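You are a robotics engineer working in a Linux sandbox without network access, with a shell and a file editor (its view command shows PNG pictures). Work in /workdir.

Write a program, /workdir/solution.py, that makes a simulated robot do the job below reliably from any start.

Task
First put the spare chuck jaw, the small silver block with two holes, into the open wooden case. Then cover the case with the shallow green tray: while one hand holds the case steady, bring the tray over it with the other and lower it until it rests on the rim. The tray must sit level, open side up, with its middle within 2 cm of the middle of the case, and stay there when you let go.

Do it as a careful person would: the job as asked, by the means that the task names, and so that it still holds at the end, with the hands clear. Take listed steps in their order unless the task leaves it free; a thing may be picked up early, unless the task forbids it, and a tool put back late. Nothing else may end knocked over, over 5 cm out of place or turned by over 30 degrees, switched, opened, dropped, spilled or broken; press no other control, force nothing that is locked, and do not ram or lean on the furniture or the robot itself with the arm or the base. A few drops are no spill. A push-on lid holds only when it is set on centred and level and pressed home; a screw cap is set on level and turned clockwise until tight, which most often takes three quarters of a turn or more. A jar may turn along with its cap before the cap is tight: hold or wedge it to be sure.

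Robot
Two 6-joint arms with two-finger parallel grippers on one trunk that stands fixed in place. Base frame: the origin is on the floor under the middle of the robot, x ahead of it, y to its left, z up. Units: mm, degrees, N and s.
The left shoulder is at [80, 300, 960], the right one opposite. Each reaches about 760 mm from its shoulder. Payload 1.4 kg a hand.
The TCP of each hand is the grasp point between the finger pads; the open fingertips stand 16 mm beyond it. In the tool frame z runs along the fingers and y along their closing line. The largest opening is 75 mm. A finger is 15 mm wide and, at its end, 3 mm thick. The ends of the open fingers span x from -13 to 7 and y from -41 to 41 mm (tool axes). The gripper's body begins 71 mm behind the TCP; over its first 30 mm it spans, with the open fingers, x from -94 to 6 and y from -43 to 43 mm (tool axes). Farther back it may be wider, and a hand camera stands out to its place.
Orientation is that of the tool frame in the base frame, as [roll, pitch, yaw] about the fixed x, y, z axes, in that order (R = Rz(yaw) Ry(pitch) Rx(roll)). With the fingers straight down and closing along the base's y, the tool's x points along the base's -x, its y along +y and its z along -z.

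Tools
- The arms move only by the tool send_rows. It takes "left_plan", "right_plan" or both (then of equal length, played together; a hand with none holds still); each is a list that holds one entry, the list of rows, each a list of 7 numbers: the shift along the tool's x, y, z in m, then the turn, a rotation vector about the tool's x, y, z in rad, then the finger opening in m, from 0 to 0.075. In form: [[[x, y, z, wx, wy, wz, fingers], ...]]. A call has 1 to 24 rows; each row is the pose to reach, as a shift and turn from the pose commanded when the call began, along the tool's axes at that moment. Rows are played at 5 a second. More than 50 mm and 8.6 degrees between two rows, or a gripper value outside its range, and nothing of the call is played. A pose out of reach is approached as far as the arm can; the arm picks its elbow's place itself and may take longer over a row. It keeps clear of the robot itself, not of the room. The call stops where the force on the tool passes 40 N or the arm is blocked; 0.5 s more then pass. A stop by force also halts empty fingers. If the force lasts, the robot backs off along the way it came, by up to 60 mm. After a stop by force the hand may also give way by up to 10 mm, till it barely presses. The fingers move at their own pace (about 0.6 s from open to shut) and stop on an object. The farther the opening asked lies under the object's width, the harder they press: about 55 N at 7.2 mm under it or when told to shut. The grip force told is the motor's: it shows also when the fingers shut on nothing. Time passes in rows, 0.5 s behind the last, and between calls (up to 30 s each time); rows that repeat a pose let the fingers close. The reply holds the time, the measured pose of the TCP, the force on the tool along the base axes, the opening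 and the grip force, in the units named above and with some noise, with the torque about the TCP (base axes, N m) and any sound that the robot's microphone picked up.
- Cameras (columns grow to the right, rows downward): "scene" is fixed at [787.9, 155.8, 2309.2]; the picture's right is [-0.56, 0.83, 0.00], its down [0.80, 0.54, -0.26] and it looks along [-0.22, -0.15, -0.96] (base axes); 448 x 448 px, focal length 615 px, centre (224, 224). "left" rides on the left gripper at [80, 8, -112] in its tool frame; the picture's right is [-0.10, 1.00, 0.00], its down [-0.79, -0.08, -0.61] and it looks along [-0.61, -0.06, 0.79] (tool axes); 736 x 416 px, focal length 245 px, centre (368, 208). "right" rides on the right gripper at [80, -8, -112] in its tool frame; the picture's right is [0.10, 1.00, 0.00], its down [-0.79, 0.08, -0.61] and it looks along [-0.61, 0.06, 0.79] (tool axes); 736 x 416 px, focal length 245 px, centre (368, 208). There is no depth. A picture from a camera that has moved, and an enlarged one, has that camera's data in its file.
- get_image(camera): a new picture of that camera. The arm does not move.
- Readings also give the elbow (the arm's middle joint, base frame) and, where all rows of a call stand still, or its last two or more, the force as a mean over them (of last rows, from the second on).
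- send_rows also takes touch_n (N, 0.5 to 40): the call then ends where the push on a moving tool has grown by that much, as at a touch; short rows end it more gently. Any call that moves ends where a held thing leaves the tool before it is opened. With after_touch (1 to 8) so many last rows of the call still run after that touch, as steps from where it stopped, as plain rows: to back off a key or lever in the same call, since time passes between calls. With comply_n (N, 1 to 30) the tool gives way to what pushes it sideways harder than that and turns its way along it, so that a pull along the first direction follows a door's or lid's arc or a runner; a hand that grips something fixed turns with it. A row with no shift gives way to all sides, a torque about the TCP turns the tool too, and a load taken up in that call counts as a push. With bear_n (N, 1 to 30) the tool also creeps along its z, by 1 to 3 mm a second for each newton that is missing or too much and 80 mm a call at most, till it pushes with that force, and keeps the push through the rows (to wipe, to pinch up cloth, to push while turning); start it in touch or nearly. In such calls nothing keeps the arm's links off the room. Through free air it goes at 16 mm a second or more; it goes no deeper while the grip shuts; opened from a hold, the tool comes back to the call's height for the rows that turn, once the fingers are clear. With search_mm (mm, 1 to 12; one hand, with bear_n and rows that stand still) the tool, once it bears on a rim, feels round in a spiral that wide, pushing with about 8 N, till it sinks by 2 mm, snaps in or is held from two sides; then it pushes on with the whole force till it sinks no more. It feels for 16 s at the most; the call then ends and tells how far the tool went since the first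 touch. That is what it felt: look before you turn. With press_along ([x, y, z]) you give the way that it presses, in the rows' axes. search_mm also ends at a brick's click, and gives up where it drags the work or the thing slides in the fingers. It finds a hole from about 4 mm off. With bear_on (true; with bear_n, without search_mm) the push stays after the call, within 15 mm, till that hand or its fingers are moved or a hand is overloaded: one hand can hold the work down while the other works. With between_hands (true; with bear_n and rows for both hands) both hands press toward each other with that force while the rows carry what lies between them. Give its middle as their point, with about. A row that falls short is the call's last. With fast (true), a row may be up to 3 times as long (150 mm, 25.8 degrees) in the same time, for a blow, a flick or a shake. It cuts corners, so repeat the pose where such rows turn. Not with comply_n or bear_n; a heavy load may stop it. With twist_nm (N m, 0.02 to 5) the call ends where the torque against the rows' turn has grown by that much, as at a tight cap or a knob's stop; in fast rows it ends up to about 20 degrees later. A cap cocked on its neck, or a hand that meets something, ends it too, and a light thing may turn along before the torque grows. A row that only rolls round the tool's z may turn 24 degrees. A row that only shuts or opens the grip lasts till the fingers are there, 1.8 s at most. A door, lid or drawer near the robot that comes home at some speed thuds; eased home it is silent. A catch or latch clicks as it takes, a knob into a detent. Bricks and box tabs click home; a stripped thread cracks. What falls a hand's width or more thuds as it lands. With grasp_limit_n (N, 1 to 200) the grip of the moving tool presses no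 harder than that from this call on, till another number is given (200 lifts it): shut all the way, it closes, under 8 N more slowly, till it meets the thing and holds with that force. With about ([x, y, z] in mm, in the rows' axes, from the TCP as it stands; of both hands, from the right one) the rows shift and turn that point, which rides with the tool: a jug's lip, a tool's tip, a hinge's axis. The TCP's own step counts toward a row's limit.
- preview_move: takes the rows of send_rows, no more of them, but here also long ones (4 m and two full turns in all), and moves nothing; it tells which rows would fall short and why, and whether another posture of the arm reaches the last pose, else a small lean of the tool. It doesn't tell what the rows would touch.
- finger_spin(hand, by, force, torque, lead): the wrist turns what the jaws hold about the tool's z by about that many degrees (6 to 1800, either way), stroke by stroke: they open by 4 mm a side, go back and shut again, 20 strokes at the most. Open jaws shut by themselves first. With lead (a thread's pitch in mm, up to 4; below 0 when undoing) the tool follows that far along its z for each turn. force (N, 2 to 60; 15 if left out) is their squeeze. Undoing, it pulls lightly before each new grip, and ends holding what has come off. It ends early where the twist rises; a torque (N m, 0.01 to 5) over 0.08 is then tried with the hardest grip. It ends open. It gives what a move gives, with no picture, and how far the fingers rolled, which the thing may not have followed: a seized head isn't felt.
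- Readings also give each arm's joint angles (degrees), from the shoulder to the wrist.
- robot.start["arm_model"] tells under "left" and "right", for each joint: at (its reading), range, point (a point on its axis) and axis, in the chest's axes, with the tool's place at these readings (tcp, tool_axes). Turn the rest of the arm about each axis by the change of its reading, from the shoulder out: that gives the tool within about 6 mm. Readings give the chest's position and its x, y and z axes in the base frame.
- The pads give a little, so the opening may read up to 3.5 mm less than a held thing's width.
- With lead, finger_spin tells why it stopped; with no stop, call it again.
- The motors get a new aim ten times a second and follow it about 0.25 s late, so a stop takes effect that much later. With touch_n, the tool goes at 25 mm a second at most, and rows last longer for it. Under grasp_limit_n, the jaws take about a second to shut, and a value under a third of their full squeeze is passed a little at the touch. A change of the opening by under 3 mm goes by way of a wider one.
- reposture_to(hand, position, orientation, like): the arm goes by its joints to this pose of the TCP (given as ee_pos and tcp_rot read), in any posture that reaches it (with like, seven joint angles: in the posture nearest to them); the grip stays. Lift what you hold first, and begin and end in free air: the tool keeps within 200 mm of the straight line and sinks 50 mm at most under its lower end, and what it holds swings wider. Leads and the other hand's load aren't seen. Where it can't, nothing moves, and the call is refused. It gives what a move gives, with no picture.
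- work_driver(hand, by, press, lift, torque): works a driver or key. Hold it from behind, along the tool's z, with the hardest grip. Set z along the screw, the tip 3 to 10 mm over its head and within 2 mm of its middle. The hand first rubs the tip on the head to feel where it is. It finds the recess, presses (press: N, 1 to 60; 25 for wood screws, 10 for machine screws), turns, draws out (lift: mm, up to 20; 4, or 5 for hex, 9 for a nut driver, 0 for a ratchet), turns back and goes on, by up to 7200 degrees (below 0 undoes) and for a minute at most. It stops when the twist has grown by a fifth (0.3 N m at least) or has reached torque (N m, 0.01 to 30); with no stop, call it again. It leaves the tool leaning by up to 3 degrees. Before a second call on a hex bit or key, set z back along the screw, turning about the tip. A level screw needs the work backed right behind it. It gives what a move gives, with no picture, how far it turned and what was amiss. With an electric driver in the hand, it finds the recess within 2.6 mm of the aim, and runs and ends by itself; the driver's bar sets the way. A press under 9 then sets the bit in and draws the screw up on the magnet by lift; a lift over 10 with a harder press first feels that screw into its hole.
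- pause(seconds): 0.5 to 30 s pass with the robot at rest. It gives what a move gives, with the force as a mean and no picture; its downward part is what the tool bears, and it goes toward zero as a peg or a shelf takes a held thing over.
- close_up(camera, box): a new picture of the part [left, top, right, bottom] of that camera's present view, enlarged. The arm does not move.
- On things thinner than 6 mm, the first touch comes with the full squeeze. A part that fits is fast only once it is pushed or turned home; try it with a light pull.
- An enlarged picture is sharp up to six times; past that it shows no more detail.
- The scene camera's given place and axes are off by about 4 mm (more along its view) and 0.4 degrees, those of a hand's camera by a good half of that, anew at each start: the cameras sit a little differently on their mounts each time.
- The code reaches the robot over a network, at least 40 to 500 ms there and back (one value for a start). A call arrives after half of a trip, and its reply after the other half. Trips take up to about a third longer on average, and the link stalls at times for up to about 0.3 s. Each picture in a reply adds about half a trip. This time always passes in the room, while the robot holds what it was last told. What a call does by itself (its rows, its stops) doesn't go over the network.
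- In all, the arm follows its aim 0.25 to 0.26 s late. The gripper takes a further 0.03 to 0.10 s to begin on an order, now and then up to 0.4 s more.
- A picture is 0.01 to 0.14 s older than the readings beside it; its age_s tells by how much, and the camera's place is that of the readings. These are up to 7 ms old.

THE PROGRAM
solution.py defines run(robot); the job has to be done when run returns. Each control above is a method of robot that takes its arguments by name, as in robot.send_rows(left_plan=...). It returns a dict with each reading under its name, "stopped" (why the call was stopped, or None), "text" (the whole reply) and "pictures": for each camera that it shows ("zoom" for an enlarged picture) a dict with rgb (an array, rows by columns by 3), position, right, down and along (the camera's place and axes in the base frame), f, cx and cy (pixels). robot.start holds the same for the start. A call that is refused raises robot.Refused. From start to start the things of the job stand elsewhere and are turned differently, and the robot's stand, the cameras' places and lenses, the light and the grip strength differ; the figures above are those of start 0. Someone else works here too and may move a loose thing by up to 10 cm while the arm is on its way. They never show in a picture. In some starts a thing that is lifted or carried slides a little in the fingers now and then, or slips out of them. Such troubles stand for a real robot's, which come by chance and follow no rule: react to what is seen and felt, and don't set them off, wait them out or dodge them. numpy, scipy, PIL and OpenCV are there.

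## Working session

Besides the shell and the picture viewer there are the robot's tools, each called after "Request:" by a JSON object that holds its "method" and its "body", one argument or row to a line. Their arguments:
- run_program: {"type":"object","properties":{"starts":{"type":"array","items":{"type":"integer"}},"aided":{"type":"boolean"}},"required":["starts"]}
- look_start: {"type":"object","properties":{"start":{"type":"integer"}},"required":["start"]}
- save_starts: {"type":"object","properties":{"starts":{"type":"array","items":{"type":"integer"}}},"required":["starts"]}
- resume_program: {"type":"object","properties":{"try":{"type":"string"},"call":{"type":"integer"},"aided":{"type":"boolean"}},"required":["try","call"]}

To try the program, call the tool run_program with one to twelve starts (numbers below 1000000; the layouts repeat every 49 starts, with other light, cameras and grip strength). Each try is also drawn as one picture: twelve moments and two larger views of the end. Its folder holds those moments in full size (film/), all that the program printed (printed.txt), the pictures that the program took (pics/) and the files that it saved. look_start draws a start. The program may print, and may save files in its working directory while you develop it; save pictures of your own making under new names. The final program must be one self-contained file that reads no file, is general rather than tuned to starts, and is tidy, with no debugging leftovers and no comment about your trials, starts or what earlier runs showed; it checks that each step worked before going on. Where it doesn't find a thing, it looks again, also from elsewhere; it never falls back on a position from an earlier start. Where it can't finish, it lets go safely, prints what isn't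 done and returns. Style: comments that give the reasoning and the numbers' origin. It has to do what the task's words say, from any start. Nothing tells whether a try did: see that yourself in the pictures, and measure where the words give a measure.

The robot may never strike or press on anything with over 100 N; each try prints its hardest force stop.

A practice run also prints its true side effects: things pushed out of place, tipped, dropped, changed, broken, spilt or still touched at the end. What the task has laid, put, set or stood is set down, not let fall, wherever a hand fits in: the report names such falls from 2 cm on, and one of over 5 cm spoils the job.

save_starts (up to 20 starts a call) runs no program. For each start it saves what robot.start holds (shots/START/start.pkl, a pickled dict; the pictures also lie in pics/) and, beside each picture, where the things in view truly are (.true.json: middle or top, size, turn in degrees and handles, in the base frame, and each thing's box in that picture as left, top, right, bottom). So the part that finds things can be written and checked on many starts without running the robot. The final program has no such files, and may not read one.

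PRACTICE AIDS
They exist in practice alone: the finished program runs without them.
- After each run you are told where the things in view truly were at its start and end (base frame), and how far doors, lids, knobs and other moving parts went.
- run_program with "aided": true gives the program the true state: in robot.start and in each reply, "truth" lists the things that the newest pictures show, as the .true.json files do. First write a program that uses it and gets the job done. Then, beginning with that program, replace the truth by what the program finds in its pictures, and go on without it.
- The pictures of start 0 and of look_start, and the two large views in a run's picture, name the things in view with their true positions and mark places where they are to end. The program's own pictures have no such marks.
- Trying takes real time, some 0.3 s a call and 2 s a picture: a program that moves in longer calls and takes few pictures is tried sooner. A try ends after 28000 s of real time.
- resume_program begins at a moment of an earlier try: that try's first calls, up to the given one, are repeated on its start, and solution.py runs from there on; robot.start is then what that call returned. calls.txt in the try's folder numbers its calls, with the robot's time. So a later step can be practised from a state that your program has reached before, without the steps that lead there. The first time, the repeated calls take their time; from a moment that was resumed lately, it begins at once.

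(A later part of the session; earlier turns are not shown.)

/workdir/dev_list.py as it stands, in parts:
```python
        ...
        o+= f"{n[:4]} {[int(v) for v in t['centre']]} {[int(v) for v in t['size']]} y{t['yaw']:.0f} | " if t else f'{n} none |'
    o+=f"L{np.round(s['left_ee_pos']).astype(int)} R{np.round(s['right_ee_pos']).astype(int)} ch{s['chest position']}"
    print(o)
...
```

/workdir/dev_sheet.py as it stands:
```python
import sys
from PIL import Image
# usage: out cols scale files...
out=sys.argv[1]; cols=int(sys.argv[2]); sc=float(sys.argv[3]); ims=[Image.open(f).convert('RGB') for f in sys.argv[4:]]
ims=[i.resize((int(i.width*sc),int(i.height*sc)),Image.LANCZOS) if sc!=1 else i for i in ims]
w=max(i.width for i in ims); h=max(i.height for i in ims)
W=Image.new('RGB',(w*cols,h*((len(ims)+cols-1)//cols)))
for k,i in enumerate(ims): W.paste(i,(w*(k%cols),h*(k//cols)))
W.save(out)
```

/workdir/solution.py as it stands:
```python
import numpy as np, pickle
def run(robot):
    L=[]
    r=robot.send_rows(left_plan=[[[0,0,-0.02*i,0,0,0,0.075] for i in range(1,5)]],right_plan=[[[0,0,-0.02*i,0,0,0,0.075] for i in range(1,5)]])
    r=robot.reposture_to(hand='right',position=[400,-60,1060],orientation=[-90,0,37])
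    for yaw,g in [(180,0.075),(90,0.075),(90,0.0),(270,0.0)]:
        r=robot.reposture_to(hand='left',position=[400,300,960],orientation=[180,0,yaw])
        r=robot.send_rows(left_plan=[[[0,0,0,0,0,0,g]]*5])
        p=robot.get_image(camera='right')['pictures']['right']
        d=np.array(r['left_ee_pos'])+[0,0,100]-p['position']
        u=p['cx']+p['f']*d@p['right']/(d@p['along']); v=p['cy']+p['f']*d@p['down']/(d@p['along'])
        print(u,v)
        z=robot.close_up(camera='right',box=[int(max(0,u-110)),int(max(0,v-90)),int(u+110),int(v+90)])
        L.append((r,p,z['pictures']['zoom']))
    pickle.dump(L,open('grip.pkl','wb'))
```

```bash
cd /workdir; cat > dev_ik.py <<'E'
import numpy as np
from scipy.spatial.transform import Rotation as Rot
def rpy(a): return Rot.from_euler('xyz',a,degrees=True).as_matrix()
def ik(hand,p,R):
    side=1 if hand=='left' else -1
    base=np.array([60,300*side,960.])
    x,y,z=R.T
    W=np.array(p)-166.3*z-44*x
    d=W-base; psi=np.arctan2(d[1],d[0]); u=np.array([np.cos(psi),np.sin(psi),0]); n=np.array([-u[1],u[0],0])
    phi=np.arctan2(-z[2],z@u); yaw=np.arcsin(z@n)
    a5=np.sin(phi)*u+np.cos(phi)*np.array([0,0,1.])
    roll=np.arctan2(np.cross(-a5,x)@z,-a5@x)
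    r=d@u-20-74*np.cos(phi); h=d[2]+74*np.sin(phi)
    L1,L2=264,np.hypot(245,60); D=np.hypot(r,h)
    c=(D*D-L1*L1-L2*L2)/(2*L1*L2)
    if abs(c)>1: return None
    bend=np.arccos(c)
    q2=np.arctan2(r,h)-np.arctan2(L2*np.sin(bend),L1+L2*np.cos(bend))
    q3=bend+np.arctan2(60,245)
    q4=phi-(q2+q3-np.pi/2)
    return np.degrees([-side*psi,q2,q3,q4,np.pi/2+side*yaw,-side*roll])
if __name__=='__main__':
    np.set_printoptions(precision=1,suppress=True)
    print(ik('right',[403.5, -19.7, 1048.7],rpy([-90.1, 0.4, -0.2])),[20.9, 8.9, 137.6, -56.2, 21.1, -89.9])
    print(ik('right',[294.9, -566.6, 887.5],rpy([-179.0, 0.0, 179.9])),[-43.4, 27.0, 92.3, 60.0, 90.7, -43.3])
    for a in [0,20,37,-20,-37]:
        print(a,ik('right',[400,-60,1060],rpy([-90,0,a])),ik('right',[400,-60,1060],rpy([-90,0,-a])))
    # max z for vertical fingers vs radius
    for r in range(200,620,40):
        print(r,[(z,None if (q:=ik('left',[60+r,300,z],rpy([180,0,180]))) is None else (int(q[2]),int(q[3]))) for z in (820,880,920,960,1000,1040)])
E
python3 dev_ik.py
```

```text
[ 20.9   8.9 137.6 -56.2  21.1 -89.9] [20.9, 8.9, 137.6, -56.2, 21.1, -89.9]
[-43.4  27.   92.2  60.1  90.7 -43.3] [-43.4, 27.0, 92.3, 60.0, 90.7, -43.3]
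0 [ 14.    4.1 140.  -54.1  14.  -90. ] [ 14.    4.1 140.  -54.1  14.  -90. ]
20 [  10.9   43.4   81.8 -215.1    9.1   90. ] [ 22.2  -5.5 149.5 -53.9  42.2 -90. ]
37 [  11.3   56.1   58.5 -204.6   25.7   90. ] [ 33.1  -9.6 152.9 -53.2  70.1 -90. ]
-20 [ 22.2  -5.5 149.5 -53.9  42.2 -90. ] [  10.9   43.4   81.8 -215.1    9.1   90. ]
-37 [ 33.1  -9.6 152.9 -53.2  70.1 -90. ] [  11.3   56.1   58.5 -204.6   25.7   90. ]
200 [(820, (137, 36)), (880, (129, 51)), (920, (122, 61)), (960, (114, 71)), (1000, (105, 80)), (1040, (95, 89))]
240 [(820, (127, 38)), (880, (120, 52)), (920, (113, 61)), (960, (106, 70)), (1000, (97, 80)), (1040, (86, 89))]
280 [(820, (117, 41)), (880, (110, 54)), (920, (104, 63)), (960, (96, 72)), (1000, (87, 81)), (1040, (76, 90))]
320 [(820, (105, 45)), (880, (99, 57)), (920, (92, 65)), (960, (85, 74)), (1000, (75, 83)), (1040, (62, 94))]
360 [(820, (93, 50)), (880, (86, 61)), (920, (79, 69)), (960, (71, 78)), (1000, (59, 88)), (1040, (42, 101))]
400 [(820, (78, 56)), (880, (70, 67)), (920, (63, 76)), (960, (52, 86)), (1000, (33, 99)), (1040, None)]
440 [(820, (60, 64)), (880, (49, 76)), (920, (37, 87)), (960, None), (1000, None), (1040, None)]
480 [(820, (24, 81)), (880, None), (920, None), (960, None), (1000, None), (1040, None)]
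520 [(820, None), (880, None), (920, None), (960, None), (1000, None), (1040, None)]
560 [(820, None), (880, None), (920, None), (960, None), (1000, None), (1040, None)]
600 [(820, None), (880, None), (920, None), (960, None), (1000, None), (1040, None)]
```

```bash
cd /workdir; sed -i 's/position=\[400,-60,1060\],orientation=\[-90,0,37\]/position=[400,20,1040],orientation=[-90,0,-8]/; s/position=\[400,300,960\]/position=[380,300,960]/' solution.py; python3 -c "
from dev_ik import *
print(ik('right',[400,20,1040],rpy([-90,0,-8])))"
```

```text
[ 30.57242051  10.15818846 139.0868549  -59.24504336  38.57242051
 -90.        ]
```

Request:
{"method": "run_program", "body": {
  "starts": [0]
}}

```text
start 0: the program ran to its end; ended at 16 s after 18 calls; force stops 0; side effects: none; picture: runs/006_start0/film.png
truly, at the start (base frame, mm): soft chuck jaw middle [581.0, -379.0, 820.0], turned 132.0 degrees; small wooden case middle [471.0, -83.0, 849.0], turned -67.0 degrees; finished parts tray middle [478.0, 282.0, 822.0], turned -90.0 degrees; parts scale tare button middle [664.0, 405.0, 819.0], slid to -0.0 (shut 0.0, open 2.0); parts scale middle [750.0, 460.0, 809.0], turned -90.0 degrees; deburrer switch middle [648.0, -340.0, 842.0], turned to -40.0 degrees (shut -40.0, open 40.0)
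truly, at the end (base frame, mm): soft chuck jaw middle [581.0, -379.0, 820.0], turned 132.0 degrees; small wooden case middle [471.0, -83.0, 849.0], turned -67.0 degrees; finished parts tray middle [478.0, 282.0, 822.0], turned -90.0 degrees; parts scale tare button middle [664.0, 405.0, 819.0], slid to -0.0 (shut 0.0, open 2.0); gauge slide middle [688.0, -45.0, 845.0], slid to 0.0 (shut 0.0, open 56.0); parts scale middle [750.0, 460.0, 809.0], turned -90.0 degrees
truly, parts that move: parts scale tare button slides from 0 (shut) to 2 (open) mm: -0 at the start, -0 to -0 on the way, -0 at the end; deburrer switch turns from -40 (shut) to 40 (open) degrees: -40 at the start, -40 to -40 on the way, -40 at the end; gauge slide slides from 0 (shut) to 56 (open) mm: 0 at the start, 0 to 0 on the way, 0 at the end
356.43091378474554 128.8997358196179
355.9439034538586 128.6600431368666
355.932190157767 130.01933725957787
355.97199653071874 129.88579179866824
```

```bash
cd /workdir; ls runs/006_start0; cat > dev_g.py <<'E'
import pickle,numpy as np,cv2
from dev_ik import rpy
L=pickle.load(open('runs/006_start0/grip.pkl','rb'))
def proj(p,X):
    d=X-p['position']; w=d@p['along']; return np.stack([p['cx']+p['f']*(d@p['right'])/w,p['cy']+p['f']*(d@p['down'])/w],-1)
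out=[]
for k,(r,p,z) in enumerate(L):
    T=np.array(r['left_ee_pos']);R=rpy(r['left_tcp_rot'])
    # rectify on tool plane (x-z for k==0; y-z otherwise)
    S=2.2
    a,b=np.meshgrid(np.arange(-130,130,1/S),np.arange(-280,50,1/S))
    ax=R[:,0] if k==0 else R[:,1]
    X=T+a[...,None]*ax+b[...,None]*R[:,2]
    uv=proj(z,X).astype(np.float32)
    im=cv2.remap(z['rgb'],uv[...,0],uv[...,1],cv2.INTER_CUBIC)
    im=(255*(im/255.)**0.55).astype(np.uint8)
    for v in range(-120,130,20):
        x=int((v+130)*S); im[::4,x]=(255,0,0) if v==0 else (255,255,0); cv2.putText(im,str(v),(x-10,12),0,0.35,(255,0,0))
    for v in range(-280,50,20):
        y=int((v+280)*S); im[y,::4]=(255,0,0) if v==0 else (255,255,0); cv2.putText(im,str(v),(0,y),0,0.35,(255,0,0))
    out.append(im); print(z['rgb'].shape,z['f'])
cv2.imwrite('pics/a.png',np.hstack(out[:3])[...,::-1])
E
python3 dev_g.py
```

```text
calls.txt
film
film.png
grip.pkl
pics
printed.txt
solution.py
(416, 736, 3) 566.1
(416, 736, 3) 566.1
(416, 736, 3) 566.1
(416, 736, 3) 566.1
```

View /workdir/pics/a.png

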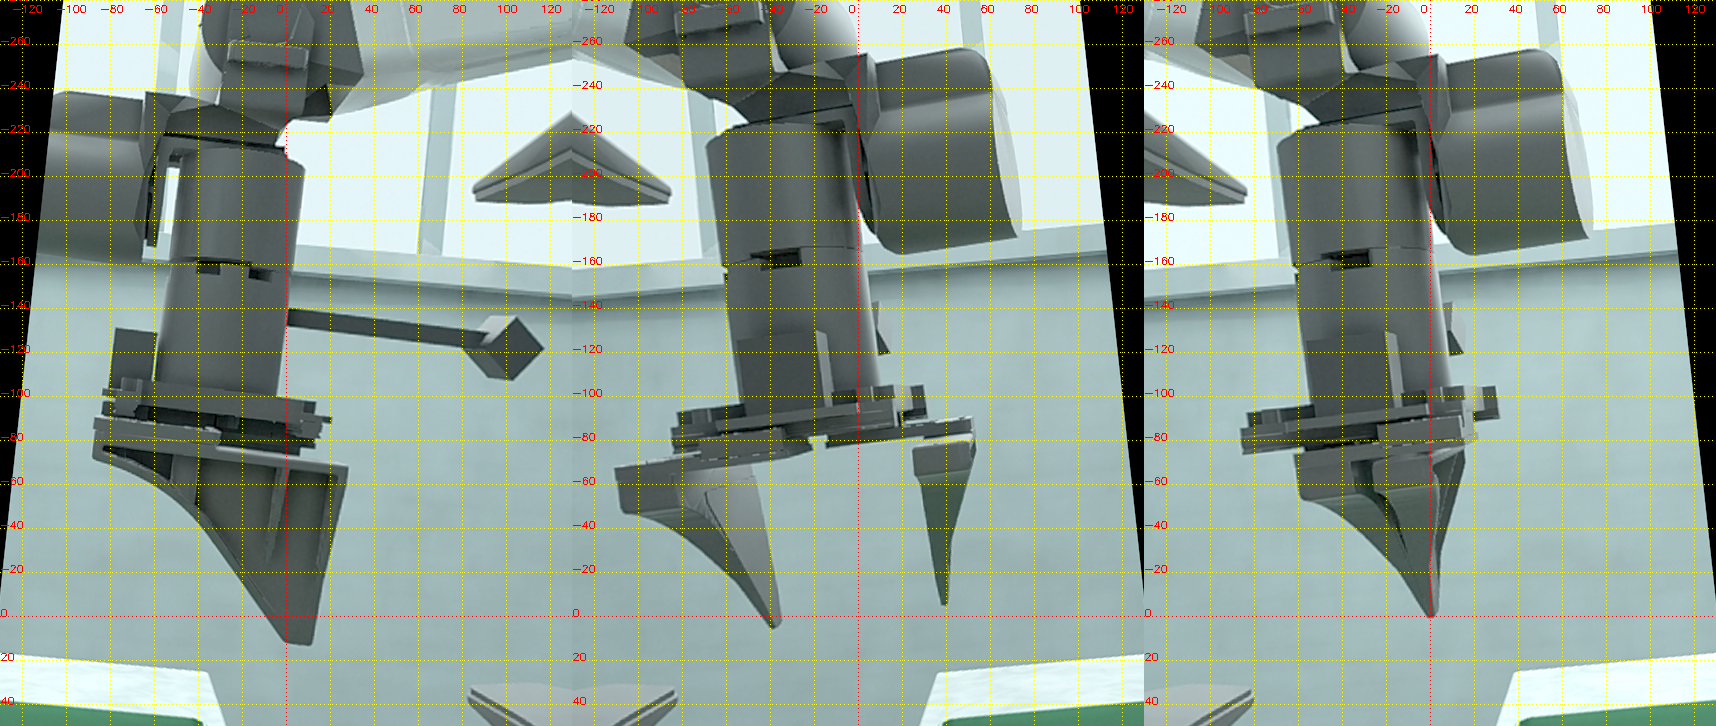

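```bash
cd /workdir
cat > solution.py <<'E'
import numpy as np, pickle
from scipy.spatial.transform import Rotation as Rot
def rpy(a): return Rot.from_euler('xyz',a,degrees=True).as_matrix()
def ik(hand,p,R):
    side=1 if hand=='left' else -1
    base=np.array([60,300*side,960.])
    x,y,z=R.T
    W=np.array(p)-166.3*z-44*x
    d=W-base; psi=np.arctan2(d[1],d[0]); u=np.array([np.cos(psi),np.sin(psi),0]); n=np.array([-u[1],u[0],0])
    phi=np.arctan2(-z[2],z@u); yaw=np.arcsin(z@n)
    a5=np.sin(phi)*u+np.cos(phi)*np.array([0,0,1.])
    roll=np.arctan2(np.cross(-a5,x)@z,-a5@x)
    r=d@u-20-74*np.cos(phi); h=d[2]+74*np.sin(phi)
    L1,L2=264,np.hypot(245,60); D=np.hypot(r,h)
    c=(D*D-L1*L1-L2*L2)/(2*L1*L2)
    if abs(c)>1: return None
    bend=np.arccos(c)
    q2=np.arctan2(r,h)-np.arctan2(L2*np.sin(bend),L1+L2*np.cos(bend))
    q3=bend+np.arctan2(60,245)
    q4=phi-(q2+q3-np.pi/2)
    return np.degrees([psi,q2,q3,q4,yaw,roll])
def run(robot):
    T={t['name']:t for t in robot.start['truth']}
    rng=np.random.default_rng(1)
    L=[]
    up=[[[0,0,-0.02*i,0,0,0,0.075] for i in range(1,6)]]
    r=robot.send_rows(left_plan=up,right_plan=up)
    park={'left':([230,480,1040],[180,-25,225]),'right':([230,-480,1040],[180,-25,135])}
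    def tool(yaw,al,be): return rpy([0,0,yaw])@rpy([be,0,0])@rpy([0,-al,0])@rpy([180,0,180])
    def go(h,p,R): return robot.reposture_to(hand=h,position=[float(v) for v in p],orientation=[float(v) for v in Rot.from_matrix(R).as_euler('xyz',degrees=True)])
    for h,s in (('left',1),('right',-1)): go(h,[250,s*480,1040],tool(s*45,25,0))
    S=robot.get_image(camera='scene')['pictures']['scene']
    Z=[]
    for n,half in (('small wooden case',170),('finished parts tray',210),('soft chuck jaw',90)):
        d=np.array(T[n]['centre'])-S['position']; w=d@S['along']; u=S['cx']+S['f']*d@S['right']/w; v=S['cy']+S['f']*d@S['down']/w; k=half*S['f']/w
        Z.append(robot.close_up(camera='scene',box=[int(max(0,u-k)),int(max(0,v-k)),int(min(448,u+k)),int(min(448,v+k))])['pictures']['zoom'])
    for h,s in (('left',1),('right',-1)):
        n=0
        while n<9:
            name='finished parts tray' if h=='left' and n<5 else 'small wooden case'
            c=np.array(T[name]['centre'])
            base=np.degrees(np.arctan2(c[1]-300*s,c[0]-60))
            yaw=base+rng.uniform(-90,90); R=tool(yaw,rng.uniform(0,45),rng.uniform(-10,10))
            # camera axis (tilted up a bit) towards the object
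            look=R@np.array([-0.25,0,0.97]); p=c-look*rng.uniform(260,330)-R@np.array([80,0,-112])
            q=ik(h,p,R)
            if q is None or abs(q[3])>80 or abs(q[5])>110 or q[2]<30 or p[2]<975 or p[0]<200: continue
            try: go(h,p,R)
            except robot.Refused as e: print(e); n+=1; continue
            r=robot.pause(seconds=0.5)
            P=robot.get_image(camera=h)['pictures'][h]
            L.append((h,name,p,R,r,P)); n+=1
        go(h,[250,s*480,1040],tool(s*45,25,0))
    pickle.dump((T,S,Z,L),open('data.pkl','wb'))
E
```

```text
(no output)
```

Request:
{"method": "run_program", "body": {
  "starts": [0,7,39],
  "aided": true
}}

```text
start 0: the program ran to its end; ended at 55 s after 63 calls; force stops 0; side effects: none; picture: runs/007_start0/film.png
truly, at the start (base frame, mm): soft chuck jaw middle [581.0, -379.0, 820.0], turned 132.0 degrees; small wooden case middle [471.0, -83.0, 849.0], turned -67.0 degrees; finished parts tray middle [478.0, 282.0, 822.0], turned -90.0 degrees; parts scale tare button middle [664.0, 405.0, 819.0], slid to -0.0 (shut 0.0, open 2.0); parts scale middle [750.0, 460.0, 809.0], turned -90.0 degrees; deburrer switch middle [648.0, -340.0, 842.0], turned to -40.0 degrees (shut -40.0, open 40.0)
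truly, at the end (base frame, mm): soft chuck jaw middle [581.0, -379.0, 820.0], turned 132.0 degrees; small wooden case middle [471.0, -83.0, 849.0], turned -67.0 degrees; finished parts tray middle [478.0, 282.0, 822.0], turned -90.0 degrees; mode switch middle [197.0, -854.0, 1065.0], turned to 40.0 degrees (shut -40.0, open 40.0); lamp key middle [351.0, -859.0, 1073.0], slid to -0.0 (shut 0.0, open 3.0); coolant key middle [373.0, -859.0, 1073.0], slid to -0.0 (shut 0.0, open 3.0); panel key on its tie wire middle [310.0, -868.0, 1119.0], turned to 0.0 degrees (shut 0.0, open 6.0); door key middle [396.0, -859.0, 1073.0], slid to -0.0 (shut 0.0, open 3.0); chuck key middle [419.0, -859.0, 1073.0], slid to -0.0 (shut 0.0, open 3.0); reset key middle [240.0, -877.0, 1166.0], slid to -0.0 (shut 0.0, open 3.0); spindle jog key middle [272.0, -877.0, 1166.0], slid to -0.0 (shut 0.0, open 3.0); cycle stop key middle [206.0, -877.0, 1166.0], slid to -0.0 (shut 0.0, open 3.0); counter zero key middle [304.0, -877.0, 1166.0], slid to -0.0 (shut 0.0, open 3.0); cycle start key middle [172.0, -877.0, 1166.0], slid to -0.0 (shut 0.0, open 3.0); drives on key middle [458.0, -861.0, 1065.0], slid to -0.0 (shut 0.0, open 3.0)
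truly, parts that move: parts scale tare button slides from 0 (shut) to 2 (open) mm: -0 at the start, -0 to -0 on the way, -0 at the end; deburrer switch turns from -40 (shut) to 40 (open) degrees: -40 at the start, -40 to -40 on the way, -40 at the end; gauge slide slides from 0 (shut) to 56 (open) mm: 0 at the start, 0 to 0 on the way, 0 at the end; deburring cone turns from 0 (shut) to 360 (open) degrees: 0 at the start, 0 to 0 on the way, 0 at the end; feed dial turns from -60 (shut) to 60 (open) degrees: 60 at the start, 60 to 60 on the way, 60 at the end; panel key on its tie wire turns from 0 (shut) to 6 (open) degrees: 0 at the start, 0 to 0 on the way, 0 at the end; lamp key slides from 0 (shut) to 3 (open) mm: -0 at the start, -0 to -0 on the way, -0 at the end; coolant key slides from 0 (shut) to 3 (open) mm: -0 at the start, -0 to -0 on the way, -0 at the end

start 7: the program ran to its end; ended at 52 s after 63 calls; force stops 0; side effects: none; picture: runs/007_start7/film.png
truly, at the start (base frame, mm): soft chuck jaw middle [450.0, -242.0, 820.0], turned -12.0 degrees; small wooden case middle [433.0, 41.0, 849.0], turned 45.0 degrees; finished parts tray middle [450.0, 473.0, 822.0], turned -90.0 degrees; deburrer switch middle [598.0, -240.0, 842.0], turned to -40.0 degrees (shut -40.0, open 40.0); deburring cone middle [690.0, -240.0, 918.0], turned to 0.0 degrees (shut 0.0, open 360.0); parts scale tare button middle [614.0, 505.0, 819.0], slid to -0.0 (shut 0.0, open 2.0); gauge slide middle [638.0, 55.0, 845.0], slid to 0.0 (shut 0.0, open 56.0); parts scale middle [700.0, 560.0, 809.0], turned -90.0 degrees; chip brush middle [795.0, 330.0, 808.0], turned -92.0 degrees; sponge middle [780.0, 110.0, 816.0]
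truly, at the end (base frame, mm): soft chuck jaw middle [450.0, -242.0, 820.0], turned -12.0 degrees; small wooden case middle [433.0, 41.0, 849.0], turned 45.0 degrees; finished parts tray middle [450.0, 473.0, 822.0], turned -90.0 degrees; feed dial middle [202.0, -752.0, 1065.0], turned to 60.0 degrees (shut -60.0, open 60.0); home key middle [255.0, -759.0, 1073.0], slid to -0.0 (shut 0.0, open 3.0); mode switch middle [147.0, -754.0, 1065.0], turned to 40.0 degrees (shut -40.0, open 40.0); panel key on its tie wire middle [260.0, -768.0, 1119.0], turned to 0.0 degrees (shut 0.0, open 6.0); counter zero key middle [254.0, -777.0, 1166.0], slid to -0.0 (shut 0.0, open 3.0); spindle jog key middle [222.0, -777.0, 1166.0], slid to -0.0 (shut 0.0, open 3.0); reset key middle [190.0, -777.0, 1166.0], slid to -0.0 (shut 0.0, open 3.0); cycle stop key middle [156.0, -777.0, 1166.0], slid to -0.0 (shut 0.0, open 3.0); parts scale tare button middle [614.0, 505.0, 819.0], slid to -0.0 (shut 0.0, open 2.0)
truly, parts that move: deburrer switch turns from -40 (shut) to 40 (open) degrees: -40 at the start, -40 to -40 on the way, -40 at the end; deburring cone turns from 0 (shut) to 360 (open) degrees: 0 at the start, 0 to 0 on the way, 0 at the end; parts scale tare button slides from 0 (shut) to 2 (open) mm: -0 at the start, -0 to -0 on the way, -0 at the end; gauge slide slides from 0 (shut) to 56 (open) mm: 0 at the start, 0 to 0 on the way, 0 at the end; home key slides from 0 (shut) to 3 (open) mm: -0 at the start, -0 to -0 on the way, -0 at the end; coolant key slides from 0 (shut) to 3 (open) mm: -0 at the start, -0 to -0 on the way, -0 at the end; mode switch turns from -40 (shut) to 40 (open) degrees: 40 at the start, 40 to 40 on the way, 40 at the end; door key slides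 from 0 (shut) to 3 (open) mm: -0 at the start, -0 to -0 on the way, -0 at the end

start 39: the program ran to its end; ended at 63 s after 63 calls; force stops 0; side effects: none; picture: runs/007_start39/film.png
truly, at the start (base frame, mm): soft chuck jaw middle [452.0, -263.0, 820.0], turned 129.0 degrees; small wooden case middle [534.0, -43.0, 849.0], turned -78.0 degrees; finished parts tray middle [478.0, 306.0, 822.0], turned -90.0 degrees; parts scale tare button middle [714.0, 455.0, 819.0], slid to -0.0 (shut 0.0, open 2.0); deburring cone middle [790.0, -290.0, 918.0], turned to 0.0 degrees (shut 0.0, open 360.0)
truly, at the end (base frame, mm): soft chuck jaw middle [452.0, -263.0, 820.0], turned 129.0 degrees; small wooden case middle [534.0, -43.0, 849.0], turned -78.0 degrees; finished parts tray middle [478.0, 306.0, 822.0], turned -90.0 degrees; mode switch middle [247.0, -804.0, 1065.0], turned to 40.0 degrees (shut -40.0, open 40.0); panel key on its tie wire middle [360.0, -818.0, 1119.0], turned to 0.0 degrees (shut 0.0, open 6.0); cycle stop key middle [256.0, -827.0, 1166.0], slid to -0.0 (shut 0.0, open 3.0); cycle start key middle [222.0, -827.0, 1166.0], slid to -0.0 (shut 0.0, open 3.0); reset key middle [290.0, -827.0, 1166.0], slid to -0.0 (shut 0.0, open 3.0); spindle jog key middle [322.0, -827.0, 1166.0], slid to -0.0 (shut 0.0, open 3.0); counter zero key middle [354.0, -827.0, 1166.0], slid to -0.0 (shut 0.0, open 3.0)
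truly, parts that move: parts scale tare button slides from 0 (shut) to 2 (open) mm: -0 at the start, -0 to -0 on the way, -0 at the end; deburring cone turns from 0 (shut) to 360 (open) degrees: 0 at the start, 0 to 0 on the way, 0 at the end; door key slides from 0 (shut) to 3 (open) mm: -0 at the start, -0 to -0 on the way, -0 at the end; chuck key slides from 0 (shut) to 3 (open) mm: -0 at the start, -0 to -0 on the way, -0 at the end; drives on key slides from 0 (shut) to 3 (open) mm: -0 at the start, -0 to -0 on the way, -0 at the end; gauge slide slides from 0 (shut) to 56 (open) mm: 0 at the start, 0 to 0 on the way, 0 at the end; deburrer switch turns from -40 (shut) to 40 (open) degrees: -40 at the start, -40 to -40 on the way, -40 at the end; coolant key slides from 0 (shut) to 3 (open) mm: -0 at the start, -0 to -0 on the way, -0 at the end
```

```bash
cd /workdir
python3 - <<'E'
import pickle,numpy as np,cv2
T,S,Z,L=pickle.load(open('runs/007_start39/data.pkl','rb'))
ims=[cv2.resize(l[5]['rgb'],(368,208),interpolation=cv2.INTER_AREA) for l in L]
ims+= [np.zeros_like(ims[0])]*2
A=np.vstack([np.hstack(ims[i:i+5]) for i in range(0,20,5)])
B=np.hstack([cv2.resize(p['rgb'],(460,460)) for p in [S]+Z])
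cv2.imwrite('pics/a.png',np.vstack([A,B])[...,::-1])
E
```

```text
(no output)
```

View /workdir/pics/a.png

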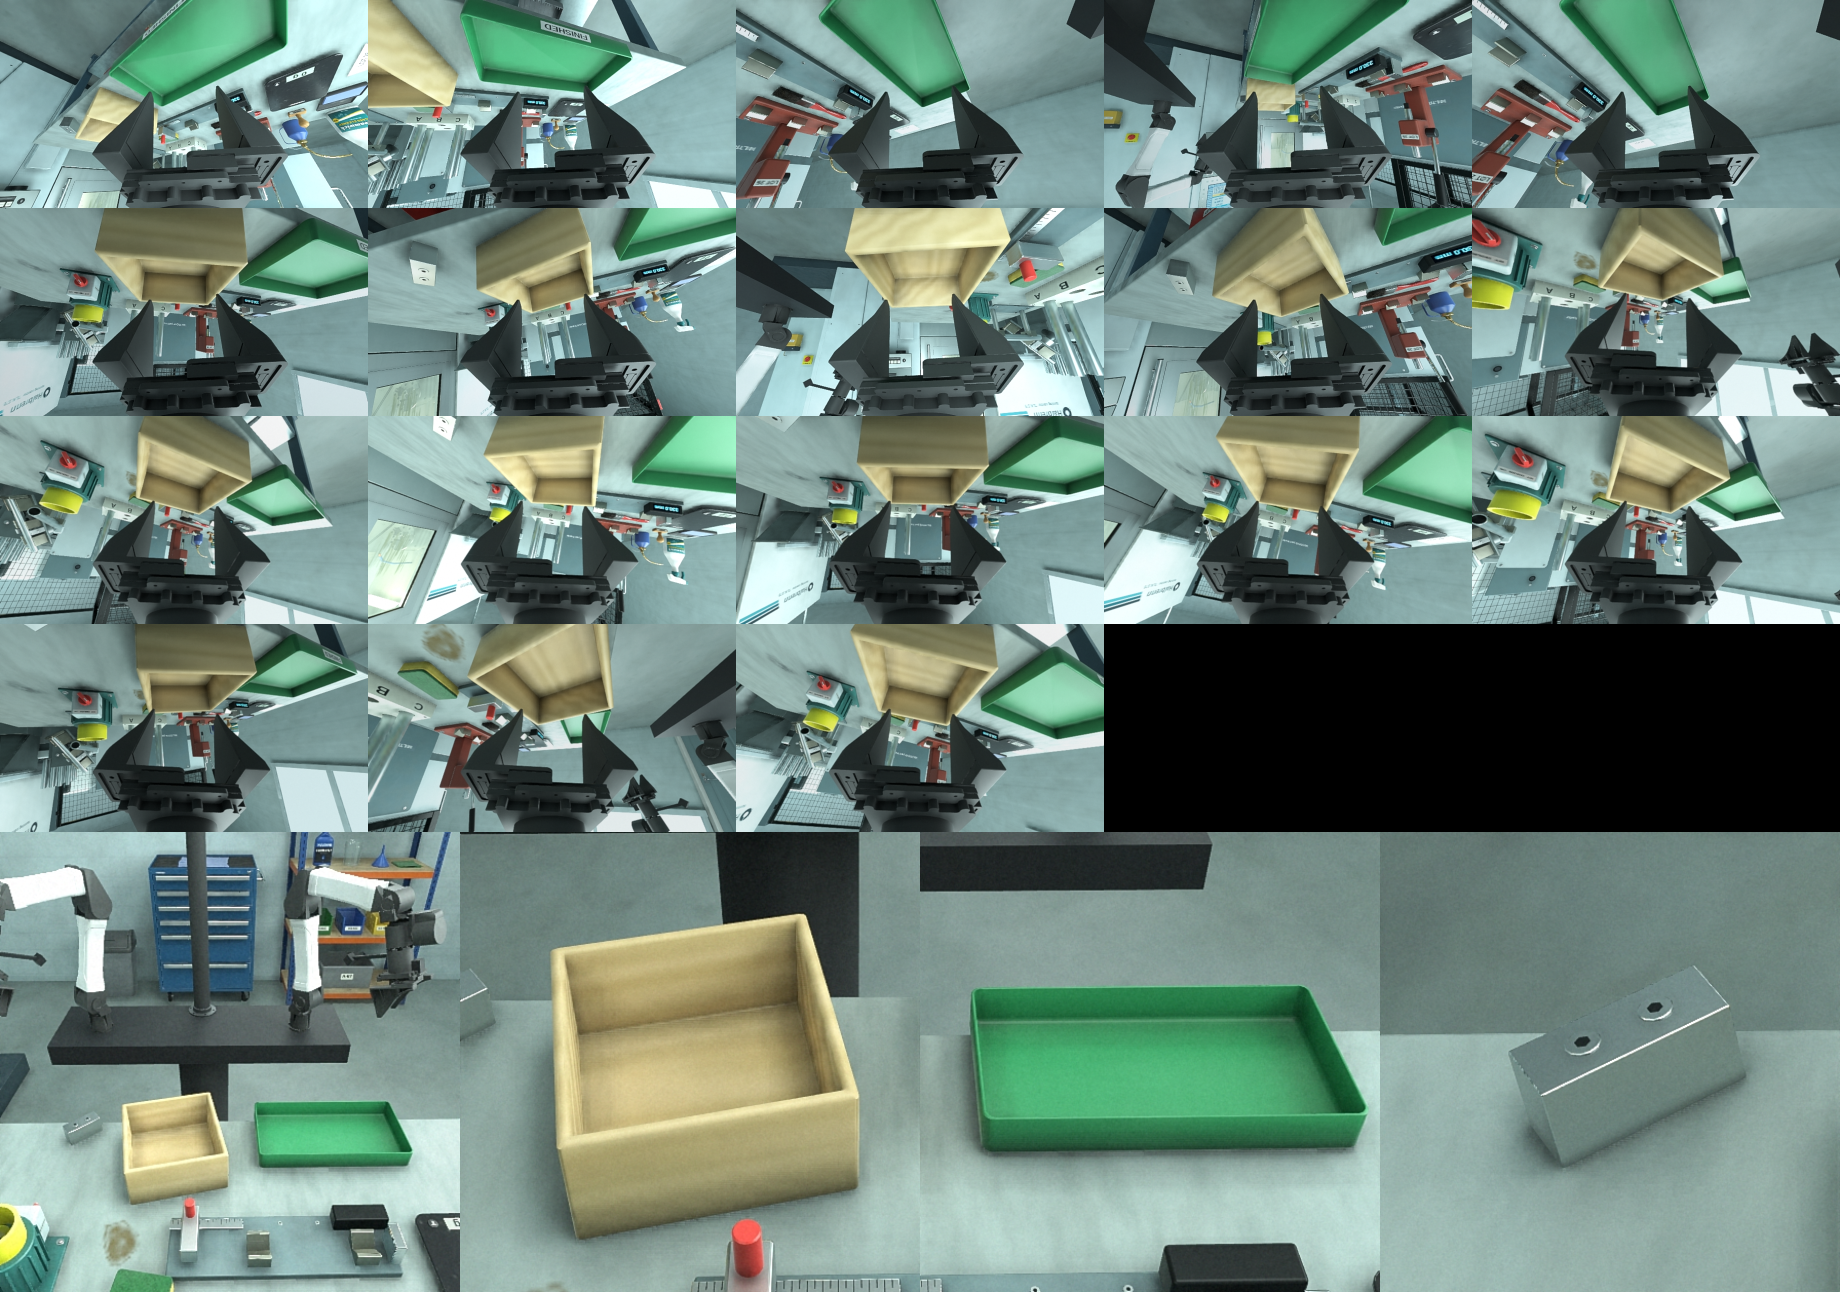

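```bash
cd /workdir; mkdir -p src; cat > src/a_geom.py <<'E'
import cv2
import numpy as np
from scipy.spatial.transform import Rotation

# Units are mm, degrees and newtons. Poses are 4 x 4 matrices in the base frame.

UP = np.array([0.0, 0.0, 1.0])
BENCH = 800.0                              # height of the bench top
JAW = np.array([78.0, 32.0, 40.0])         # length, width, height of the three things
CASE = np.array([200.0, 200.0, 98.0])
TRAY = np.array([330.0, 170.0, 45.0])
SIDE = {"left": 1.0, "right": -1.0}


def unit(v):
    return v / np.maximum(np.linalg.norm(v, axis=-1, keepdims=True), 1e-9)


def turn(axis, degrees):
    return Rotation.from_rotvec(np.radians(degrees) * np.asarray(axis, float)).as_matrix()


def pose(position, rotation=np.eye(3)):
    T = np.eye(4)
    T[:3, :3], T[:3, 3] = rotation, position
    return T


def inv(T):
    return pose(-T[:3, :3].T @ T[:3, 3], T[:3, :3].T)


def apply(T, points):
    return np.asarray(points) @ T[:3, :3].T + T[:3, 3]


def shifted(T, shift):
    return pose(T[:3, 3] + shift, T[:3, :3])


def rotvec(R):
    return Rotation.from_matrix(R).as_rotvec(degrees=True)


def gap(A, B):
    """Distance and angle between two poses."""
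    return (np.linalg.norm(A[:3, 3] - B[:3, 3]), np.linalg.norm(rotvec(A[:3, :3].T @ B[:3, :3])))


def blend(A, B, t):
    R = A[:3, :3] @ Rotation.from_rotvec(t * rotvec(A[:3, :3].T @ B[:3, :3]), degrees=True).as_matrix()
    return pose(A[:3, 3] + t * (B[:3, 3] - A[:3, 3]), R)


def heading(T):
    return np.degrees(np.arctan2(T[1, 0], T[0, 0]))


def tilt(T):
    return np.degrees(np.arccos(np.clip(T[2, 2], -1, 1)))


def standing(xy, yaw, z=BENCH):
    """Pose of an upright thing. A thing's origin is the middle of its underside."""
    return pose([xy[0], xy[1], z], turn(UP, yaw))


def corners(size):
    return np.array([[x, y, z] for x in (-.5, .5) for y in (-.5, .5) for z in (0, 1)]) * size


def tool(yaw, lean=0.0, roll=0.0):
    """Fingers down, camera behind, then leaning towards the heading `yaw` and rolled about it."""
    return turn(UP, yaw) @ turn([1, 0, 0], roll) @ turn([0, 1, 0], -lean) @ np.diag([-1.0, 1.0, -1.0])


# ---------------------------------------------------------------- the arms

# Link lengths from robot.start["arm_model"]. The wrist's last two axes meet in a point
# that lies in the arm's upright plane, so the joints follow from a pose in closed form.
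UPPER, FORE, FORE_RISE, WRIST, HAND, HAND_OFFSET = 264.0, 245.0, 60.0, 74.0, 166.3, 44.0
# Swing, shoulder, elbow, wrist pitch, wrist yaw, roll. The elbow is straight at 14 degrees.
LOW = np.array([-140.0, -88.0, 14.0, -88.0, -88.0, -118.0])
HIGH = np.array([140.0, 118.0, 175.0, 88.0, 88.0, 118.0])


def arm_base(hand):
    return np.array([60.0, 300.0 * SIDE[hand], 960.0])


def joints(hand, T):
    """Joint angles for one pose or a stack of poses; NaN where the arm is too short."""
    x, z = T[..., :3, 0], T[..., :3, 2]
    d = T[..., :3, 3] - HAND * z - HAND_OFFSET * x - arm_base(hand)
    swing = np.arctan2(d[..., 1], d[..., 0])
    out = np.stack([np.cos(swing), np.sin(swing), 0 * swing], -1)
    pitch = np.arctan2(-z[..., 2], (z * out).sum(-1))
    yaw = np.arcsin(np.clip((z * np.cross(UP, out)).sum(-1), -1, 1))
    x0 = -np.sin(pitch)[..., None] * out - np.cos(pitch)[..., None] * UP
    roll = np.arctan2((np.cross(x0, x) * z).sum(-1), (x0 * x).sum(-1))
    r = (d * out).sum(-1) - 20.0 - WRIST * np.cos(pitch)
    h = d[..., 2] + WRIST * np.sin(pitch)
    fore = np.hypot(FORE, FORE_RISE)
    cos = (r * r + h * h - UPPER ** 2 - fore ** 2) / (2 * UPPER * fore)
    bend = np.where(abs(cos) <= 1, np.arccos(np.clip(cos, -1, 1)), np.nan)
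    shoulder = np.arctan2(r, h) - np.arctan2(fore * np.sin(bend), UPPER + fore * np.cos(bend))
    elbow = bend + np.arctan2(FORE_RISE, FORE)
    return np.degrees(np.stack([swing, shoulder, elbow, pitch - shoulder - elbow + np.pi / 2, yaw, roll], -1))


def slack(q):
    """Degrees left to the nearest joint end. The elbow counts half: near straight it yields little reach."""
    room = np.minimum(q - LOW, HIGH - q) * [1, 1, 0.5, 1, 1, 1]
    return np.nan_to_num(room.min(-1), nan=-99.0)


def skeleton(hand, q):
    """Tool pose, and the points shoulder, elbow, wrist pitch, wrist centre and wrist motor."""
    Y = [0, 1, 0]
    R = turn(UP, q[0])
    shoulder = arm_base(hand) + R @ [20.0, 0, 0]
    elbow = shoulder + R @ turn(Y, q[1]) @ [0, 0, UPPER]
    pitch = elbow + R @ turn(Y, q[1] + q[2] - 90) @ [FORE, 0, FORE_RISE]
    R = R @ turn(Y, q[1] + q[2] + q[3] - 90)
    centre = pitch + WRIST * R[:, 0]
    motor = centre + 65.0 * R[:, 2]
    R = R @ turn(UP, q[4]) @ turn([1, 0, 0], q[5]) @ turn(Y, 90)
    return pose(centre + R @ [HAND_OFFSET, 0, HAND], R), np.array([shoulder, elbow, pitch, centre, motor])


# A finger's cross-sections, measured in pictures of the hand: z, least x, greatest x, thickness.
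FINGER = np.array([[16, -12, 6, 3], [0, -21, 7, 7], [-20, -34, 8, 12], [-40, -49, 9, 18],
                   [-55, -68, 10, 22], [-69, -95, 11, 25]], float)


def hand_parts(opening):
    """The hand as convex parts in the tool frame, each a set of points and a radius round them."""
    parts = []
    for side in (-1, 1):
        rings = [[[x, side * (opening / 2 + y), z] for x in (x0, x1) for y in (0, t)] for z, x0, x1, t in FINGER]
        parts += [(np.array(a + b), 0.0) for a, b in zip(rings, rings[1:])]
    wide = max(46.0, opening / 2 + 25)
    parts.append((np.array([[x, y, z] for x in (-95, 10) for y in (-wide, wide) for z in (-69, -80)]), 0.0))
    parts.append((np.array([[x, y, z] for x in (-95, 8) for y in (-46, 46) for z in (-80, -101)]), 0.0))
    parts.append((np.array([[-44.0, 0, -110], [-44, 0, -180]]), 31.0))
    return parts
E
cat > src/b_vision.py <<'E'


# ---------------------------------------------------------------- pictures

class View:
    """A picture with its camera."""

    def __init__(self, picture):
        self.rgb = np.asarray(picture["rgb"], np.float32)
        axes = np.array([picture["right"], picture["down"], picture["along"]], float).T
        self.T = pose(picture["position"], Rotation.from_matrix(axes).as_matrix())
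        self.f = float(picture["f"])
        self.centre = np.array([picture["cx"], picture["cy"]], float)
        self.size = np.array(self.rgb.shape[1::-1])
        self.hidden = np.zeros(self.rgb.shape[:2], np.uint8)
        self.white = np.ones(3, np.float32)

    def project(self, points):
        """Pixels and depths of points."""
        local = apply(inv(self.T), points)
        return self.centre + self.f * local[..., :2] / np.maximum(local[..., 2:], 1e-3), local[..., 2]

    def on_plane(self, pixels, z):
        """Where the rays through pixels meet the level plane at height z."""
        flat = (np.asarray(pixels, float) - self.centre) / self.f
        rays = np.concatenate([flat, np.ones_like(flat[..., :1])], -1) @ self.T[:3, :3].T
        return self.T[:3, 3] + rays * (z - self.T[2, 3]) / np.minimum(rays[..., 2:], -1e-3)

    def sample(self, image, pixels, outside=0.0):
        at = (np.asarray(pixels) - 0.5).astype(np.float32)
        flat = at.reshape(1, -1, 2) if at.ndim < 3 else at
        values = cv2.remap(image, flat, None, cv2.INTER_LINEAR, borderValue=outside)
        return values.reshape(at.shape[:-1] + image.shape[2:])

    def paint(self, points, radius=0.0, into=None):
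        """Fill the picture of the convex hull of points, grown by a radius in mm."""
        mask = np.zeros_like(self.hidden) if into is None else into
        pixels, depth = self.project(points)
        ahead = depth > 15
        if ahead.any():
            ring = np.exp(2j * np.pi * np.arange(10) / 10)
            grown = (pixels[ahead] @ [1, 1j])[:, None] + ring * (radius * self.f / depth[ahead, None])
            grown = np.clip(np.stack([grown.real, grown.imag], -1).reshape(-1, 2) - 0.5, -9000, 9000)
            cv2.fillConvexPoly(mask, cv2.convexHull(np.round(grown * 8).astype(np.int32)), 1, shift=3)
        return mask

    def grey(self):
        """The camera's colour cast: bench, floor and walls are grey and fill most of a whole picture."""
        pixels = self.rgb[::4, ::4].reshape(-1, 3)
        top, low = pixels.max(1), pixels.min(1)
        dull = pixels[(low > 50) & (top < 245) & (top - low < 0.33 * top) & (pixels[:, 0] < pixels[:, 2] + 8)]
        if len(dull) < 50:
            return np.ones(3, np.float32)
        return np.median(dull / dull.mean(1, keepdims=True), 0)

    def colour(self, name):
        """How much each pixel has of a thing's colour: positive on it, negative elsewhere."""
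        r, g, b = np.moveaxis(cv2.GaussianBlur(self.rgb, (0, 0), 0.7) / self.white, -1, 0)
        total = r + g + b + 30
        if name == "tray":
            return np.minimum(g - r, g - b) / total - 0.055
        if name == "case":
            return np.minimum((r - b) / total - 0.075, np.minimum(r - 0.97 * g, g - 0.62 * r) / total * 3)
        return np.minimum(np.minimum(r, g) - 2 * b, 2 * (r - 0.9 * g)) / total


def outline(size, rounding, T, eye, spacing):
    """Points along the outline of a box with rounded edges as seen from eye, in the box's frame,
    each with the edge's direction and the outward normal there."""
    eye = apply(inv(T), eye)
    middle = np.array([0, 0, size[2] / 2])
    points, alongs, normals = [], [], []
    for k in range(3):
        i, j = (k + 1) % 3, (k + 2) % 3
        radius = rounding[k == 2]
        half = size[k] / 2 - rounding[1] - 2 if k < 2 else size[k] / 2 - 4
        steps = np.linspace(-half, half, max(3, int(2 * half / spacing)))
        for a in (-1, 1):
            for b in (-1, 1):
                out = np.zeros(3)
                out[i], out[j] = a, b
                axis = middle + out * (size / 2 - radius)
                sight = eye - axis
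                normal = unit(np.cross(np.eye(3)[k], sight))
                normal *= np.sign(normal @ out)
                # An edge is on the outline where one of its two faces is turned to the eye and the other not.
                if (a * sight[i] > radius) == (b * sight[j] > radius):
                    continue
                points.append(axis + radius * normal + steps[:, None] * np.eye(3)[k])
                alongs.append(np.tile(np.eye(3)[k], (len(steps), 1)))
                normals.append(np.tile(normal, (len(steps), 1)))
    return np.vstack(points), np.vstack(alongs), np.vstack(normals)
E
cat > dev_lib.py <<'E'
import glob,pickle,json,numpy as np
np.set_printoptions(precision=1,suppress=True,linewidth=170)
for f in sorted(glob.glob('/workdir/src/*.py')): exec(compile(open(f).read(),f,'exec'))
def load(i):
    s=pickle.load(open(f'/workdir/shots/{i}/start.pkl','rb')); T={}
    for c in ['scene','left','right']:
        for t in json.load(open(f'/workdir/shots/{i}/pics/000_{c}.true.json'))['things']: T.setdefault(t['name'],t)
    return s,T
NAMES={'jaw':'soft chuck jaw','case':'small wooden case','tray':'finished parts tray'}
def tpose(T,n):
    t=T[NAMES[n]]; return standing(t['centre'],t['yaw'],t['foot_top_z'][0])
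def rpose(r,h): return pose(r[h+'_ee_pos'],Rotation.from_euler('xyz',r[h+'_tcp_rot'],degrees=True).as_matrix())
def save(name,ims,cols):
    h=max(i.shape[0] for i in ims); w=max(i.shape[1] for i in ims)
    W=np.zeros((h*((len(ims)+cols-1)//cols),w*cols,3),np.uint8)
    for k,i in enumerate(ims): W[h*(k//cols):h*(k//cols)+i.shape[0],w*(k%cols):w*(k%cols)+i.shape[1]]=np.clip(i,0,255)
    cv2.imwrite('/workdir/pics/'+name+'.png',W[...,::-1])
E
cat > dev_t1.py <<'E'
from dev_lib import *
q=np.array([20,10,120,-30,25,-70.]); T,P=skeleton('right',q); print(joints('right',T))
ims=[]
for i in [1,4,15,28,32,39,44,46,20,12]:
    s,T=load(i); v=View(s['pictures']['scene']); v.white=v.grey(); print(i,np.round(v.white,2).tolist(),end=' ')
    im=v.rgb*0.45
    im[v.colour('tray')>0]=(0,255,0); im[v.colour('case')>0]=(255,128,0); im[v.colour('cup')>0]=(0,0,255)
    ims.append(cv2.resize(im,(340,340),interpolation=cv2.INTER_AREA))
save('a',ims,5)
ims=[]
for i,h in [(1,'left'),(31,'right')]:
    s,T=load(i); v=View(s['pictures'][h]); v.white=v.grey()
    im=255*(v.rgb/255)**0.6
    m=np.zeros_like(v.hidden)
    for pts,r in hand_parts(75): v.paint(apply(rpose(s,h),pts),r,m)
    for mm,c in ((m,(255,0,0)),(v.colour('tray')>0,(0,255,255)),(v.colour('case')>0,(255,0,255))):
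        mm=mm.astype(np.uint8); im[(mm-cv2.erode(mm,np.ones((3,3))))>0]=c
    ims.append(im)
save('b',ims,2)
E
python3 dev_t1.py
```

```text
[ 20.  10. 120. -30.  25. -70.]
1 [0.949999988079071, 1.0499999523162842, 1.0] 4 [0.949999988079071, 1.059999942779541, 0.9900000095367432] 15 [0.8799999952316284, 1.0499999523162842, 1.0700000524520874] 28 [0.9300000071525574, 1.059999942779541, 1.0199999809265137] 32 [0.8500000238418579, 1.0499999523162842, 1.100000023841858] 39 [0.9100000262260437, 1.059999942779541, 1.0299999713897705] 44 [0.8299999833106995, 1.059999942779541, 1.1100000143051147] 46 [0.8899999856948853, 1.059999942779541, 1.0499999523162842] 20 [0.8999999761581421, 1.059999942779541, 1.0399999618530273] 12 [0.8600000143051147, 1.0499999523162842, 1.100000023841858] 
```

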